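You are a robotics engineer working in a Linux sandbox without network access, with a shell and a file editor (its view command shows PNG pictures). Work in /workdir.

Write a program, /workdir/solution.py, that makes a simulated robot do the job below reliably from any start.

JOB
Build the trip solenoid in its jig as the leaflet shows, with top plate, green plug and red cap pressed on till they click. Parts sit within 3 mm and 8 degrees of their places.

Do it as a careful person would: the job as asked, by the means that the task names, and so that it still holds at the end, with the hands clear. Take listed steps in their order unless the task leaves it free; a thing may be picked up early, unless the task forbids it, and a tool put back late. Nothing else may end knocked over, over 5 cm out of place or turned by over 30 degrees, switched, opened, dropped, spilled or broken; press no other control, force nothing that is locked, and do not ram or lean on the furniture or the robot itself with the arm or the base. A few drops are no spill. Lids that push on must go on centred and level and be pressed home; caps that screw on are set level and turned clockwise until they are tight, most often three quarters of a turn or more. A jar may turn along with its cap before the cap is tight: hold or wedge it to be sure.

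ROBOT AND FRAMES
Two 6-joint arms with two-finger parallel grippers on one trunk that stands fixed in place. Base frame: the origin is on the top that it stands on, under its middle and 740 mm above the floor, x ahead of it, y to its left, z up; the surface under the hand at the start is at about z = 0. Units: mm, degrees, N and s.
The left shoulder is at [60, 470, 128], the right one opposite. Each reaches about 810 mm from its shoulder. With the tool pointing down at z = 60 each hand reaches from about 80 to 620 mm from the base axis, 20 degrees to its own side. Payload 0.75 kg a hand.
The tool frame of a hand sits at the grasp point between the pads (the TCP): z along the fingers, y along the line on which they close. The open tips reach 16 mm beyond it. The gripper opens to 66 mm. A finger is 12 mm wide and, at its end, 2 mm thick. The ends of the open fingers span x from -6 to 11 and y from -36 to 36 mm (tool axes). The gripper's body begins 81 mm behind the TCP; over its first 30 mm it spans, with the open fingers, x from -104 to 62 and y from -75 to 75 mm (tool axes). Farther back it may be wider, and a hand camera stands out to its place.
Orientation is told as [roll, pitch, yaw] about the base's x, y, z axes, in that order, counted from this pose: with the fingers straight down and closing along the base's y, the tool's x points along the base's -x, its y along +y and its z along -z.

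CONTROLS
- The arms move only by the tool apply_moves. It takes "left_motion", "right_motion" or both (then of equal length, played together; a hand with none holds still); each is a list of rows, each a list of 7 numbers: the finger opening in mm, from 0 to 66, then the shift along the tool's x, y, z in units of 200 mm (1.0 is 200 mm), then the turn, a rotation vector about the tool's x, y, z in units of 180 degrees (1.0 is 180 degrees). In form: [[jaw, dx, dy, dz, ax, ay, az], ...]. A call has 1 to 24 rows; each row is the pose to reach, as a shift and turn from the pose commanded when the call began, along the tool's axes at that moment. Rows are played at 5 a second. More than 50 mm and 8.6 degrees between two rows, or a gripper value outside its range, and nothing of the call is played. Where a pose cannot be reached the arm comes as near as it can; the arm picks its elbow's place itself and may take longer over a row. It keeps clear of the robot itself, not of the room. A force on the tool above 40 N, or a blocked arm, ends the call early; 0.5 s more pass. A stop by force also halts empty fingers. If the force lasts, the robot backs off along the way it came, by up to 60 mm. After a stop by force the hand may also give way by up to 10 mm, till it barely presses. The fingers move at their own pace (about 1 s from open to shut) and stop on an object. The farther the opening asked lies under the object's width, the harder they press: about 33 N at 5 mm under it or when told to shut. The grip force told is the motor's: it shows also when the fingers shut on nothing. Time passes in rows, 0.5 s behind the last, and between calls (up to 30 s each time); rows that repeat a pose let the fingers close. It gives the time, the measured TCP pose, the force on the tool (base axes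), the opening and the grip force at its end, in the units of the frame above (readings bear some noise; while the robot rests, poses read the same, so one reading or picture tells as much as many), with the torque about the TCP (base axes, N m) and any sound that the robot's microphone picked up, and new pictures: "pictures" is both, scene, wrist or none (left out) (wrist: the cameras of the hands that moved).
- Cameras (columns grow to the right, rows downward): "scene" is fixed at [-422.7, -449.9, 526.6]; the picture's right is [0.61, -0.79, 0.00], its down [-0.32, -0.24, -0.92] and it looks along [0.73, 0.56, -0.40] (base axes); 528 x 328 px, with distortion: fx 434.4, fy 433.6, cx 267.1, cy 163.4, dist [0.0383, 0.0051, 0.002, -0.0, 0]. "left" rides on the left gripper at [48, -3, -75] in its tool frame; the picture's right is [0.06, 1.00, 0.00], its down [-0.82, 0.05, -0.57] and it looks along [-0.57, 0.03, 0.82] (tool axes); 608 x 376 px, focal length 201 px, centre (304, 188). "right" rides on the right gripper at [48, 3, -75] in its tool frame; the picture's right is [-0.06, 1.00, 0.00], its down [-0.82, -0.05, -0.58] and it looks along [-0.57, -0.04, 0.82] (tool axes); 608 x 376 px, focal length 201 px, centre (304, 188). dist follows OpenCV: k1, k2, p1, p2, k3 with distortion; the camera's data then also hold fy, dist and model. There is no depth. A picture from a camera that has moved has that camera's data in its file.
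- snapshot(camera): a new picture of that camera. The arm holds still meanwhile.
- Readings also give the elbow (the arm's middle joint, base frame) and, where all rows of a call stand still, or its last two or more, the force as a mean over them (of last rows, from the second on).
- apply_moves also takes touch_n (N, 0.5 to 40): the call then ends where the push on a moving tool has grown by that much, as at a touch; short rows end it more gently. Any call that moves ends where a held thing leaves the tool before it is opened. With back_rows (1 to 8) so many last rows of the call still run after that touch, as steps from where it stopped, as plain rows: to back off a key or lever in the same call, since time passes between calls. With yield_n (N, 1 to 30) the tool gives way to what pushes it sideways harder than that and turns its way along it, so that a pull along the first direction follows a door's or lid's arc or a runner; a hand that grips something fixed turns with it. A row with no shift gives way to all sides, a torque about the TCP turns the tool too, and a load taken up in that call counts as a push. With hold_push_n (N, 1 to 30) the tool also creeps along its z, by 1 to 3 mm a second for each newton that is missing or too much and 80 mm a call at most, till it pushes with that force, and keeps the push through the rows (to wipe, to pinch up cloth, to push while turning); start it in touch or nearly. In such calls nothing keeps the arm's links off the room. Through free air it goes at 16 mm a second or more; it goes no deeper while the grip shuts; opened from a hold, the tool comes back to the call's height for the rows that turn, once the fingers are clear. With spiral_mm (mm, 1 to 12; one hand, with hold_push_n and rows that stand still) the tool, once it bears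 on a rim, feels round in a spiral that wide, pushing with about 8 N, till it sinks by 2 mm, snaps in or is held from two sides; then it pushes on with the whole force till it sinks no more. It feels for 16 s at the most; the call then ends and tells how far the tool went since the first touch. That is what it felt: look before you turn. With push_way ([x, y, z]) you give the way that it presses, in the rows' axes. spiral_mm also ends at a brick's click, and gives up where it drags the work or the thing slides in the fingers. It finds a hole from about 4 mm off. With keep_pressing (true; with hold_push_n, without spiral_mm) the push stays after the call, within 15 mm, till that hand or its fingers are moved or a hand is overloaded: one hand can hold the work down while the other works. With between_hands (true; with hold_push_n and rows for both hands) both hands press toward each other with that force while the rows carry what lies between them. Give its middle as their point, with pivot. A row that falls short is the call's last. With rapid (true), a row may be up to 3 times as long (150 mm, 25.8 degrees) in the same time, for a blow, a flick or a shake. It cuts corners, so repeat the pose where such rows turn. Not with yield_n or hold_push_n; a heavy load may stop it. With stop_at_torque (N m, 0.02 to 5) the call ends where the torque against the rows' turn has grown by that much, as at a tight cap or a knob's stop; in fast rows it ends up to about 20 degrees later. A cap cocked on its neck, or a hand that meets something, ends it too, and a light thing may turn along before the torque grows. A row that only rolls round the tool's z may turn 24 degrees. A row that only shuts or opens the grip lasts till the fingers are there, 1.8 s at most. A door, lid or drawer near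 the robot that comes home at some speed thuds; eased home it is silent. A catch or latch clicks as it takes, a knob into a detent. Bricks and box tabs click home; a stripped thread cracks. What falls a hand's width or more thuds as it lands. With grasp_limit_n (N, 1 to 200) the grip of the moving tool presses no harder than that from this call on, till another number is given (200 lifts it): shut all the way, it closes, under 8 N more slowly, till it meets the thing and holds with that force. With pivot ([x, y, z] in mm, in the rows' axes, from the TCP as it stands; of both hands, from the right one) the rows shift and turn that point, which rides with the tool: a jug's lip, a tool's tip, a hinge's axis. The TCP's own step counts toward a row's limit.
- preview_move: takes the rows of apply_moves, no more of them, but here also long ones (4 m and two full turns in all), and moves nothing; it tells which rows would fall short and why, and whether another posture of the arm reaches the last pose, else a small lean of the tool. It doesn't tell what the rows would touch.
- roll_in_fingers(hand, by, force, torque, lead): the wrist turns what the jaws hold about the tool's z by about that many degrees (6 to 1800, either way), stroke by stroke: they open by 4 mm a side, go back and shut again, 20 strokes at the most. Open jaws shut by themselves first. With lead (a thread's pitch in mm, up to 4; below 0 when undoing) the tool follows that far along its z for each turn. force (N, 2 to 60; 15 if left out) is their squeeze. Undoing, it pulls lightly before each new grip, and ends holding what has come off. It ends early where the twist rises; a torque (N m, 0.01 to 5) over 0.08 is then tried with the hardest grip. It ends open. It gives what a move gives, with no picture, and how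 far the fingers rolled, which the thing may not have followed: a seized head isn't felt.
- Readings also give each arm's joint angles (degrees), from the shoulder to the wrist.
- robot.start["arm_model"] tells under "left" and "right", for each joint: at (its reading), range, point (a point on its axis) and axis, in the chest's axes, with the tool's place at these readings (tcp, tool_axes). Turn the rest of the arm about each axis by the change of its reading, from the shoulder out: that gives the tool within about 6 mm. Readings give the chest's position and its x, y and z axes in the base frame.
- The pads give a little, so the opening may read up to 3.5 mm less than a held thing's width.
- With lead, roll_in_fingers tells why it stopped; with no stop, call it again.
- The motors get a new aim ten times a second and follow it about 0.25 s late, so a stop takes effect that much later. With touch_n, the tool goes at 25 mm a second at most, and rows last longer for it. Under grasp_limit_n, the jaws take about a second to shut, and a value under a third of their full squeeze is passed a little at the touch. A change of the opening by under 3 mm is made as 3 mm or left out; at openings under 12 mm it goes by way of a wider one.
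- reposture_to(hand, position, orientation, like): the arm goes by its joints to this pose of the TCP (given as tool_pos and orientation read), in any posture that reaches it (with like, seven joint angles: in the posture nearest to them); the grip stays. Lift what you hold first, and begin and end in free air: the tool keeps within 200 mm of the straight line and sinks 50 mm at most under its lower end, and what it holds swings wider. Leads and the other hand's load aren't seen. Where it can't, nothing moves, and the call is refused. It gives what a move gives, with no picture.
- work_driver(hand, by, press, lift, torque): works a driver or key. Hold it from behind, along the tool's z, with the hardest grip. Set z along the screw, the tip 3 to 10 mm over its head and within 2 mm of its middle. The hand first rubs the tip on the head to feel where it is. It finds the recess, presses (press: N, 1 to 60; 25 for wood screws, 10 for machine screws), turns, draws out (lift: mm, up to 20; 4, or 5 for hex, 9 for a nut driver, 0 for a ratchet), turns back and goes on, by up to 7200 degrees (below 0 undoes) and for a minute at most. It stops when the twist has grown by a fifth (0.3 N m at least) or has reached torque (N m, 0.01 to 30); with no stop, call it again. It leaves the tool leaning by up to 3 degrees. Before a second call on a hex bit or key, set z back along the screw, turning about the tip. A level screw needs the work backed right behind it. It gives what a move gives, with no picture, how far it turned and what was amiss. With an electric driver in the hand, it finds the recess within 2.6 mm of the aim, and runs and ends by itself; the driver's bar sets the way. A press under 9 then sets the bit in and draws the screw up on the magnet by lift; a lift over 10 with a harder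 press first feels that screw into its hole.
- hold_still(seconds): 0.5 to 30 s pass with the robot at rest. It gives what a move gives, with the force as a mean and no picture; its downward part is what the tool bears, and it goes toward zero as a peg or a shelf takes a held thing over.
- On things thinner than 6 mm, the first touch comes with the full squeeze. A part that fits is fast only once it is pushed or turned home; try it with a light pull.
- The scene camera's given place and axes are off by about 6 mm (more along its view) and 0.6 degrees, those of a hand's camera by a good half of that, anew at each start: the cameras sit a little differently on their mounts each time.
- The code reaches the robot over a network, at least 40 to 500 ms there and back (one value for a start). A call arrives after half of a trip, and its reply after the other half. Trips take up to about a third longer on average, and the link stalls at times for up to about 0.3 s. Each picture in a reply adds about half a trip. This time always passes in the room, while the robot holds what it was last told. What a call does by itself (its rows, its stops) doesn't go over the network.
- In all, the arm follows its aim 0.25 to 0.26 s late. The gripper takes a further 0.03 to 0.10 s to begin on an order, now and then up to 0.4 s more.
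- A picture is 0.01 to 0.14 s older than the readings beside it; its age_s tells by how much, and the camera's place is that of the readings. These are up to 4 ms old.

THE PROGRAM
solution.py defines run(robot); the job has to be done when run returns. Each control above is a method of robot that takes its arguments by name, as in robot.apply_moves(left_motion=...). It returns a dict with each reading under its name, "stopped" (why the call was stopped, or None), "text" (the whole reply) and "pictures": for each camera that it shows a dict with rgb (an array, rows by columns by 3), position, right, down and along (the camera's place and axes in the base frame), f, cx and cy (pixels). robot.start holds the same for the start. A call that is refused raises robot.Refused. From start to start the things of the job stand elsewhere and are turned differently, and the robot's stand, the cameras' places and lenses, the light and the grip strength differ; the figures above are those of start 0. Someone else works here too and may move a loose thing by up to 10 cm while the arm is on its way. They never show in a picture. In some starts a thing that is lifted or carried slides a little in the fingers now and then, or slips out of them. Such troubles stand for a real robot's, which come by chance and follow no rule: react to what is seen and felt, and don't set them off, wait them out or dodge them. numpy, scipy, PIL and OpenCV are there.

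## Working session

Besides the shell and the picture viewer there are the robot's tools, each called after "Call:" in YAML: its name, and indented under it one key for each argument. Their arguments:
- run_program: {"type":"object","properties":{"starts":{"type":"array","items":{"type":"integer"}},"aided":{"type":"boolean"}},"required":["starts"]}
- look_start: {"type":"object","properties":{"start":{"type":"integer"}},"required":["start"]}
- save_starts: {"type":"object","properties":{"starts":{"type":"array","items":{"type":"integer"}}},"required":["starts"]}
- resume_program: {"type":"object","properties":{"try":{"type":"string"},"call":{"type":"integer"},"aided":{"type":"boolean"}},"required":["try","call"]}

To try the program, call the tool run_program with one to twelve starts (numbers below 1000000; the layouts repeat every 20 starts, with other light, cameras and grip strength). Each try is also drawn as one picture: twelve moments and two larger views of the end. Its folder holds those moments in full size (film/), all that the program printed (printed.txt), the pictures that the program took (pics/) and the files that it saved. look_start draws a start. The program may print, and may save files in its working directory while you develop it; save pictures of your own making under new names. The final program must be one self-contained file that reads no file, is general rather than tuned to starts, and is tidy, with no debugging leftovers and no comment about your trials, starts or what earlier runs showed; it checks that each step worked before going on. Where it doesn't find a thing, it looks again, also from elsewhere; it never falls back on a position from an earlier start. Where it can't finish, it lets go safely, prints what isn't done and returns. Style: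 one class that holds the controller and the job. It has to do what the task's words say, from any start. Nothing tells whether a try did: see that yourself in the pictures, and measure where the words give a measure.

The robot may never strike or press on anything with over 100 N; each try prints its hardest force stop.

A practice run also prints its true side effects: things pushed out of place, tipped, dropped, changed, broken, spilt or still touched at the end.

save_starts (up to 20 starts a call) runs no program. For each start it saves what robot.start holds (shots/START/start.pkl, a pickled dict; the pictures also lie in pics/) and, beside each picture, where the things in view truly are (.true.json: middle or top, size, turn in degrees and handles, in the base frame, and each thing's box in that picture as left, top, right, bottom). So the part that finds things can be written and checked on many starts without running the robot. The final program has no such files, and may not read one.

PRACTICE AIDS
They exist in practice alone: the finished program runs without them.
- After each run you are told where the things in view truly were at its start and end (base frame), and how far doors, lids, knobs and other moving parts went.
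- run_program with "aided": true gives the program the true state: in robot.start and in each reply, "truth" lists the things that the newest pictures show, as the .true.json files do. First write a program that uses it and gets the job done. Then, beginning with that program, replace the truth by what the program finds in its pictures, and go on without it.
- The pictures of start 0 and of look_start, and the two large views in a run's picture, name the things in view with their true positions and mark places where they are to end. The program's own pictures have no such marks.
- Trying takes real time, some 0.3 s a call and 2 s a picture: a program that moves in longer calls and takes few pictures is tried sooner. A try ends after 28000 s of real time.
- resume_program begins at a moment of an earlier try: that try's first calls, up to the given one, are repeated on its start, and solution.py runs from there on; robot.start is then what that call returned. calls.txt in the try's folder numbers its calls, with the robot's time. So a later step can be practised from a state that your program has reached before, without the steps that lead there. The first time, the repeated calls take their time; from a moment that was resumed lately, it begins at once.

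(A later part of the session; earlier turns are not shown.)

View /workdir/pics/m.png

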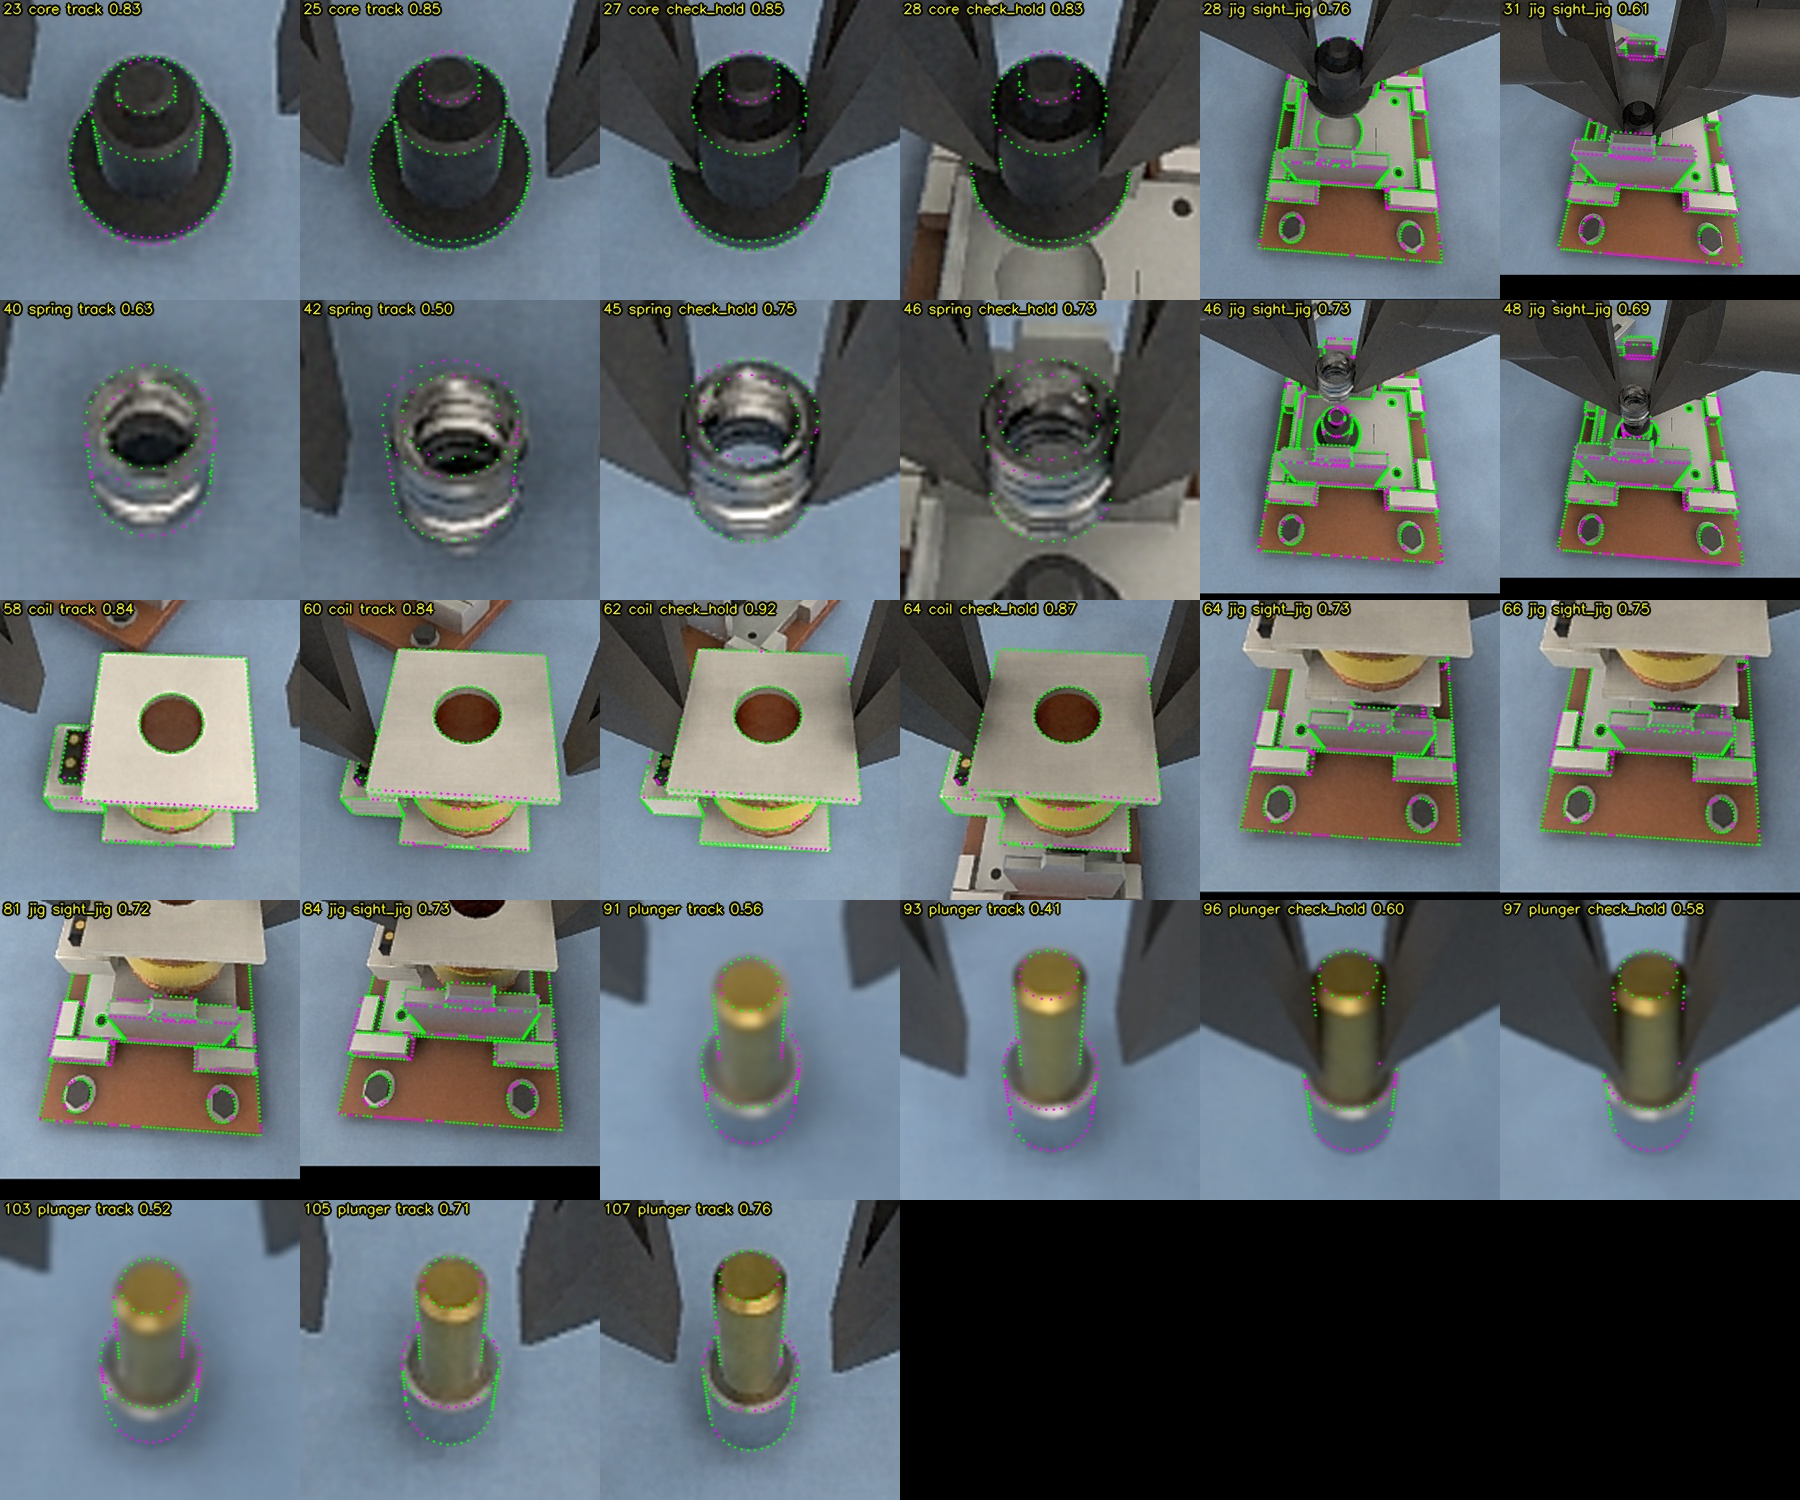

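```bash
cd /workdir && ls -la && wc -l src/* dev/*
```

```text
total 108
drwxr-xr-x  9 agent agent  4096 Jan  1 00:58 .
drwxr-xr-x 22 root  root   4096 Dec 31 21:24 ..
drwxr-xr-x  2 agent agent  4096 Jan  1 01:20 __pycache__
drwxr-xr-x  2 agent agent  4096 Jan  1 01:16 dev
drwxr-xr-x  2 agent agent  4096 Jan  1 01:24 pics
drwxr-xr-x 37 agent agent  4096 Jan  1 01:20 runs
drwxr-xr-x 22 agent agent  4096 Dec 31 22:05 shots
-rw-r--r--  1 agent agent 67296 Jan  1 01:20 solution.py
drwxr-xr-x  2 agent agent  4096 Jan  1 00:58 src
drwxr-xr-x  3 agent agent  4096 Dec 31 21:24 start0
      219 src/a_geometry.py
       88 src/b_consts.py
      167 src/c_arms.py
      250 src/d_vision.py
       83 src/e_find.py
       97 src/f_motion.py
       97 src/g_plan.py
      131 src/h_handle.py
       37 src/i_job.py
       12 dev/an2.py
       22 dev/an2b.py
       34 dev/an3.py
       23 dev/an4.py
       14 dev/an5.py
        9 dev/an6.py
       53 dev/ba0.py
       30 dev/base.py
        5 dev/body1.py
       22 dev/body2.py
       23 dev/body3.py
        6 dev/build.sh
     3914 dev/cams0.pkl
       25 dev/crops.py
       34 dev/e1.py
       31 dev/e2.py
       17 dev/e3.py
       25 dev/e4.py
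      102 dev/edge0.py
        3 dev/fing0.pkl
       13 dev/fitfinger.py
       52 dev/fitfinger2.py
       19 dev/fitjig.py
       43 dev/fitparts.py
     4497 dev/jigposes.pkl
       15 dev/k1.py
       20 dev/kin.py
       50 dev/lib.py
        7 dev/mk_surv.py
       10 dev/mont.py
       12 dev/ov.py
       31 dev/p1.py
       11 dev/p2.py
       11 dev/rec.py
       10 dev/s1.py
       15 dev/s2.py
        9 dev/show_layouts.py
   128108 dev/surv.pkl
       12 dev/t1.py
       77 dev/tail.py
       13 dev/v1.py
       14 dev/v2.py
       16 dev/v3.py
   138638 total
```

```bash
cd /workdir && cat src/a_geometry.py src/b_consts.py
```

```text
"""Builds the trip solenoid in its jig, guided by the two hand cameras.

Units are millimetres and degrees. A pose is a 4 x 4 matrix, a twist is a shift followed by a
rotation vector, and a shape is a list of convex pieces and of edges.
"""
import itertools
from types import SimpleNamespace as Record

import cv2
import numpy as np
from scipy.optimize import least_squares
from scipy.spatial import ConvexHull
from scipy.spatial.transform import Rotation

inv, norm = np.linalg.inv, np.linalg.norm
X, Y, Z = np.eye(3)
ORIGIN = np.zeros(3)
MAT, RED, GREEN, YELLOW, ORANGE, DARK, PALE, STEEL, MIRROR = range(9)
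HIDDEN = 7


# ---------------------------------------------------------------------------------- poses

def pose(position=ORIGIN, turn=ORIGIN):
    matrix = np.eye(4)
    matrix[:3, :3] = cv2.Rodrigues(np.radians(turn, dtype=float))[0]
    matrix[:3, 3] = position
    return matrix


def turn_of(matrix):
    return np.degrees(cv2.Rodrigues(matrix[:3, :3])[0].ravel())


def carry(matrix, points):
    return np.asarray(points) @ matrix[:3, :3].T + matrix[:3, 3]


def nudged(matrix, twist, pivot):
    return pose(pivot + twist[:3], twist[3:]) @ pose(-pivot) @ matrix


def gap(start, goal, point=ORIGIN):
    """The twist from one pose to another, taken at a point that rides with them."""
    return np.r_[carry(goal, point) - carry(start, point), turn_of(goal @ inv(start))]


def angle(a, b):
    return np.degrees(np.arctan2(norm(np.cross(a, b)), np.dot(a, b)))


def swing(a, b):
    """The least rotation that takes direction a to direction b."""
    axis = np.cross(a, b)
    return pose(turn=angle(a, b) * (axis / norm(axis) if norm(axis) > 1e-9 else Y))


def grid(x, y, z, step):
    """Points this far apart that fill a box of these half sizes."""
    axes = [np.arange(-int(half / step), int(half / step) + 1) * float(step) for half in (x, y, z)]
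    return np.array(list(itertools.product(*axes)))


def cloud(xs, ys, zs, step):
    """Points at most this far apart that fill a box, its faces included."""
    axes = [np.linspace(low, high, int(np.ceil((high - low) / step)) + 1) for low, high in (xs, ys, zs)]
    return np.array(list(itertools.product(*axes)))


def hand_pose(position, yaw=0.0, pitch=0.0):
    return pose(position, yaw * Z) @ pose(turn=(180 + pitch) * Y)


# --------------------------------------------------------------------------------- shapes

def piece(corners=None, colour=None, points=(), tangents=(), barrel=None):
    planes = None
    if corners is not None:
        corners = np.array(corners, float)
        planes = np.unique(ConvexHull(corners).equations.round(6), axis=0)
    return [Record(corners=corners, planes=planes, colour=colour, barrel=barrel,
                   points=np.reshape(points, (-1, 3)), tangents=np.reshape(tangents, (-1, 3)))]


def stroke(start, end):
    length = norm(np.subtract(end, start))
    points = np.linspace(start, end, max(3, int(length / 1.5) + 1))[1:-1]
    return points, np.tile(np.subtract(end, start) / length, (len(points), 1))


def lines(*corners):
    points, tangents = zip(*map(stroke, corners, corners[1:]))
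    return piece(points=np.vstack(points), tangents=np.vstack(tangents))


def circle(count):
    angles = np.arange(count) * 2 * np.pi / count
    return np.c_[np.cos(angles), np.sin(angles), np.zeros(count)]


def ring(radius, z, x=0.0, y=0.0):
    spokes = circle(max(12, int(5 * radius)))
    return piece(points=radius * spokes + (x, y, z), tangents=np.cross(Z, spokes))


def block(xs, ys, zs, colour=PALE, outline=True):
    corners = np.array(list(itertools.product(xs, ys, zs)), float)
    edges = [stroke(a, b) for a, b in itertools.combinations(corners, 2) if (a != b).sum() == 1]
    return piece(corners, colour, *(map(np.vstack, zip(*edges)) if outline else ()))


def drum(radius, zs, colour, rims=(), sides=True, x=0.0, y=0.0):
    ends = np.array([(x, y, z) for z in zs], float)
    corners = np.vstack([radius * circle(20) + end for end in ends])
    shape = piece(corners, colour, barrel=(ends, radius) if sides else None)
    return sum((ring(radius, z, x, y) for z in rims), shape)


def placed(shape, matrix):
    back, moved = inv(matrix), []
    for item in shape:
        solid = item.planes is not None
        moved.append(Record(
            corners=carry(matrix, item.corners) if solid else None,
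            planes=item.planes @ back if solid else None, colour=item.colour,
            barrel=item.barrel and (carry(matrix, item.barrel[0]), item.barrel[1]),
            points=carry(matrix, item.points), tangents=item.tangents @ matrix[:3, :3].T))
    return moved


def solids(shape):
    return [item for item in shape if item.planes is not None]


def corners_of(shape):
    return np.vstack([item.corners for item in solids(shape)])


def edges_of(shape, viewpoint):
    """Points and tangents along a shape's edges, with the outlines of its round sides."""
    edges = [(item.points, item.tangents) for item in shape]
    for ends, radius in (item.barrel for item in shape if item.barrel):
        axis = (ends[1] - ends[0]) / norm(ends[1] - ends[0])
        across = np.cross(axis, viewpoint - ends[0])
        cosine = radius / max(norm(across), radius)
        across /= norm(across) + 1e-9
        for side in (1, -1):
            spoke = cosine * np.cross(across, axis) + side * np.sqrt(1 - cosine ** 2) * across
            edges.append(stroke(*(ends + radius * spoke)))
    return map(np.vstack, zip(*edges))


def first_hit(shape, viewpoint, rays, shrink=0.0):
    """How far along each ray the shape is met, in ray lengths, and its colour there."""
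    depth, colour = np.full(len(rays), np.inf), np.full(len(rays), MAT)
    for item in solids(shape):
        slope = item.planes[:, :3] @ rays.T + 1e-12
        reach = -(item.planes @ np.r_[viewpoint, 1] + shrink)[:, None] / slope
        enter = np.where(slope < 0, reach, 0).max(0)
        hit = (enter < np.where(slope > 0, reach, np.inf).min(0)) & (enter < depth)
        depth[hit], colour[hit] = enter[hit], item.colour
    return depth, colour


def distance(shape, points):
    """A lower bound on the distance of the nearest point from the shape."""
    return min(((item.planes[:, :3] @ points.T + item.planes[:, 3:]).max(0).min()
                for item in solids(shape)), default=np.inf)


def jig_shape():
    """Jig and yoke. The origin is on the table under the solenoid's axis, the lip is at -x."""
    shape = (block((-53.1, 36.3), (-56.8, 56.8), (-0.4, 8), ORANGE)
             + block((-42, 21), (-27, 27), (8, 16), outline=False)
             + block((21.7, 25.4), (-21.8, 21.8), (16, 23)) + ring(13.35, 16)
             + lines((-21, -27, 16), (-42, -27, 16), (-42, 27, 16), (-21, 27, 16))
             + lines((21, -27, 8), (-42, -27, 8), (-42, 27, 8), (21, 27, 8)))
    for side in (1, -1):
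        wall = (21.8 * side, 27 * side)
        shape += block((-21, 21), wall, (16, 64.4)) + block((-7, 7), wall, (62, 72))
        shape += ring(2.25, 16, -33, 20 * side)
        for xs in ((-51.5, -27.1), (9.4, 34.3)):
            shape += block(xs, (28.5 * side, 36.4 * side), (8, 19.7))
        for xs in ((-51.5, -43.4), (26.6, 34.3)):
            shape += block(xs, (13.3 * side, 28.5 * side), (8, 19.7))
        for x in (-39.2, 20.7):
            shape += ring(5.7, 9, x, 48 * side)
            shape += drum(4.8, (9, 13), DARK, sides=False, x=x, y=48 * side)
    return shape


def finger_shape():
    """The finger at +y of the tool frame when the hand is shut."""
    hull = [(x, y, 16.4) for x in (-2.6, 7.2) for y in (-0.2, 2.6)]
    hull += [(-25.6, 6, -46.6), (19, 5, -38.6), (17.2, 23, -28.3), (-20, 23, -28.3),
             (-28, 8, -70), (21, 8, -70), (-28, 48, -70), (21, 48, -62)]
    return (piece(hull, DARK)
            + lines((3.2, 0.02, 16.15), (-2.16, 0.06, 16.26), (-25.01, 6.43, -46.59))
            + lines((7.8, 2.3, 15.3), (16.56, 21.57, -28.32))
            + lines((5.64, 6.25, -38.68), (13.3, 7.28, -47.07))
            + lines((10.99, 8.09, -55.13), (-2.02, 7.79, -55.22)))


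def fingers(width):
    shape = placed(FINGER, pose(width / 2 * Y))
    return shape + placed(shape, np.diag([1.0, -1, 1, 1]))


def finger_points(width):
    points = FINGER_POINTS + width / 2 * Y
    return np.vstack([points, points * (1, -1, 1)])


JIG = jig_shape()
FINGER = finger_shape()
FINGER_POINTS = np.vstack([cloud((-2.6 - 0.365 * up, 7.2 + 0.21 * up), (0, 2.6 + 0.46 * up), (16.4 - up,) * 2, 3 + up / 8)
                           for up in range(0, 86, 4)])
HAND_POINTS = np.vstack([cloud((-35, 35), (-75, 75), (-130, -75), 14), cloud((-104, -35), (-25, 25), (-135, -81), 14),
                         cloud((30, 62), (-20, 20), (-95, -65), 14), cloud((-40, 40), (-40, 40), (-240, -130), 20)])
LEAFLET = piece([(x, y, z) for x, z in ((0, 0), (-4, 6), (128, 268), (140, 268), (200, 0)) for y in (-212, 212)], PALE)
POLE = (drum(50, (0, 75), DARK)
        + piece(np.vstack([42 * circle(12) + 75 * Z, 30 * circle(12) + (-130, 0, 600)]), DARK))


def spot(radius, z, colour, y=0.0):
    """A round hole or mark in a face."""
    return drum(radius, (z - 0.05, z + 0.05), colour, (z,), False, y=y)


def patch(xs, ys, z, colour=DARK):
    """An oblong hole in a face."""
    corners = [(xs[i], ys[k], z) for i, k in ((0, 0), (0, 1), (1, 1), (1, 0), (0, 0))]
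    return block(xs, ys, (z - 0.05, z + 0.05), colour, False) + lines(*corners)


def grips(width, z, depth, pitches, yaws=(0,)):
    """Tool poses in a part's frame that put the fingertips this far past the point z on its axis."""
    return [Record(width=width, tool=hand_pose(z * Z, yaw, pitch) @ pose((-1.5, 0, depth - 16.2)))
            for yaw in yaws for pitch in pitches]


LEANING = (-20, 20)
TURNING = (-140, -130, -90, -50, -40, 40, 50, 90, 130, 140)

# The parts in the leaflet's order. A part's frame has the jig's axes when the part is seated, and
# its origin in the middle of its foot.
#   key: colours, place in the part and area of the patch that it is found by
#   turns: how many turns about its axis leave it alike (0: round)
#   rests: which of its directions can point down on the table, the usual one first
#   gates: heights in the jig at which its foot has to find an opening
#   seating, moving: the grips for putting it in, and further ones for moving and turning it
PARTS = {part.name: part for part in (
    Record(name="core", seat=pose(12 * Z), gates=[16], clicks=False, turns=0,
           key=([DARK], 12 * Z, (300, 1400)), rests=[-Z, (0.97, 0, 0.24)],
           seating=grips(16, 19, 6, [0]), moving=grips(16, 19, 6, LEANING) + grips(16, 15, 3, TURNING),
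           shape=drum(13, (0, 4), DARK, (0, 4)) + drum(8, (4, 23.5), DARK, (23.5,)) + drum(4, (23.5, 30.5), DARK, (30.5,))),
    Record(name="spring", seat=pose(36 * Z), gates=[43], clicks=False, turns=0,
           key=([DARK, PALE], 8 * Z, (50, 520)), rests=[-Z, X],
           seating=grips(14, 10, 4, [0]), moving=grips(14, 10, 4, LEANING) + grips(14, 9, 2, TURNING),
           shape=drum(7, (0, 15.7), STEEL, (0.3, 15.7)) + ring(5, 15.7) + ring(5, 0)),
    Record(name="coil", seat=pose(16 * Z), gates=[73, 52, 36], clicks=False, turns=1,
           key=([YELLOW, ORANGE, RED], 30 * Z, (100, 2200)), rests=[-Z, X, Y, -Y, Z, (-0.93, 0, 0.37)],
           seating=grips(42, 34, 6, [0], (-90, 90)),
           moving=grips(42, 36, 6, LEANING + (0,), (0, 90, 180, 270)) + grips(42, 30, 4, TURNING, (0, 90, 180, 270)),
           shape=block((-21, 21), (-21, 21), (0, 3)) + block((-21, 21), (-21, 21), (45, 48))
           + drum(19, (3, 15), ORANGE) + drum(19.2, (15, 33), YELLOW, (15, 33)) + drum(19, (33, 45), ORANGE)
           + spot(8.4, 48, ORANGE) + spot(8.4, 0, ORANGE)
           + block((-39, -21), (-12, 12), (0, 16)) + block((-33.5, -27), (-7.75, 7.75), (16, 22), DARK)),
    Record(name="plunger", seat=pose(52 * Z), gates=[64], clicks=False, turns=0,
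           key=([YELLOW], 35 * Z, (40, 600)), rests=[-Z, X],
           seating=grips(10, 40, 8, [0]), moving=grips(10, 40, 8, LEANING) + grips(16, 14, 3, TURNING),
           shape=drum(8, (0, 20), MIRROR, (0.3, 20)) + drum(5, (20, 47), YELLOW)
           + drum(4, (47, 48), YELLOW, (48,), False)),
    Record(name="plate", seat=pose(65 * Z), gates=[100, 73], clicks=True, turns=2,
           key=([YELLOW], 14 * Z, (200, 1000)), rests=[-Z, Z],
           seating=grips(25.6, 13, 3.5, [0], range(0, 180, 30)), moving=grips(25.6, 13, 2.5, LEANING, range(0, 180, 30)),
           shape=block((-21, 21), (-33, 33), (0, 8)) + drum(12.8, (8, 16), YELLOW, (8, 16)) + spot(5.5, 16, DARK)
           + spot(5.5, 0, DARK) + sum((patch((-7.5, 7.5), ys, z) for ys in ((-27.6, -21.4), (21.4, 27.6)) for z in (0, 8)), [])),
    Record(name="plug", seat=pose((-30.25, 0, 32)), gates=[38], clicks=True, turns=2,
           key=([GREEN], 11 * Z, (200, 1200)), rests=[X, -Z, Z, Y],
           seating=grips(22, 14, 4, [-25]), moving=grips(22, 13, 2, TURNING + LEANING + (0, 70, -70, 110, -110)),
           shape=block((-6.5, 6.5), (-11, 11), (0, 22), GREEN) + spot(3.2, 22, PALE, -5) + spot(3.2, 22, PALE, 5)
           + patch((-3.7, 3.7), (-8.2, 8.2), 0)),
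    Record(name="cap", seat=pose(91 * Z), gates=[100], clicks=True, turns=0,
           key=([RED], 10 * Z, (180, 900)), rests=[-Z, X, Z],
           seating=grips(20, 11, 4, [0]), moving=grips(20, 11, 4, LEANING) + grips(20, 9, 2, TURNING),
           shape=drum(10, (0, 16), RED, (0, 16)) + drum(8, (16, 18), RED, (18,), False) + spot(5.4, 0, DARK)))}

OPEN = 66.0
JOINT_RANGE = np.array([[-170, -90, 22, -150, 10, -170], [170, 79, 163, 150, 123, 170]])
FRICTION = np.array([0.1, 1.1, 0.27, 0.08, 0.1, 0.12])  # degrees of lead at which a joint moves
SCATTER = np.array([0.06, 0.14, 0.14, 0.09, 0.17, 0.08])  # degrees by which it misses its mark
STIFFNESS = np.array([0.75, 4.6, 4.0, 0.18, 0.65, 0.18])  # N m for each further degree
MAP_ORIGIN, MAP_SIZE = np.array([300, 900]), np.array([1200, 1800])

MAT_TONE = np.array([0.645, 0.73, 0.805], "f4")
# Rows: the colour that a surface has. Columns: the class that its pixels may be given.
RESEMBLANCE = np.array([
    [1.0, 0.0, 0.0, 0.0, 0.0, 0.1, 0.3, 0.0],
    [0.0, 1.0, 0.0, 0.0, 0.4, 0.2, 0.1, 0.0],
    [0.0, 0.0, 1.0, 0.1, 0.0, 0.3, 0.0, 0.0],
    [0.0, 0.0, 0.2, 1.0, 0.6, 0.3, 0.3, 0.0],
    [0.0, 0.9, 0.0, 0.6, 1.0, 0.8, 0.2, 0.0],
    [0.1, 0.3, 0.3, 0.1, 0.1, 1.0, 0.2, 0.0],
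    [0.3, 0.0, 0.0, 0.3, 0.2, 0.3, 1.0, 0.0],
    [0.1, 0.0, 0.0, 0.1, 0.1, 0.9, 1.0, 0.0],
    [0.8, 0.0, 0.0, 0.2, 0.1, 0.8, 1.0, 0.0]], "f4")
```

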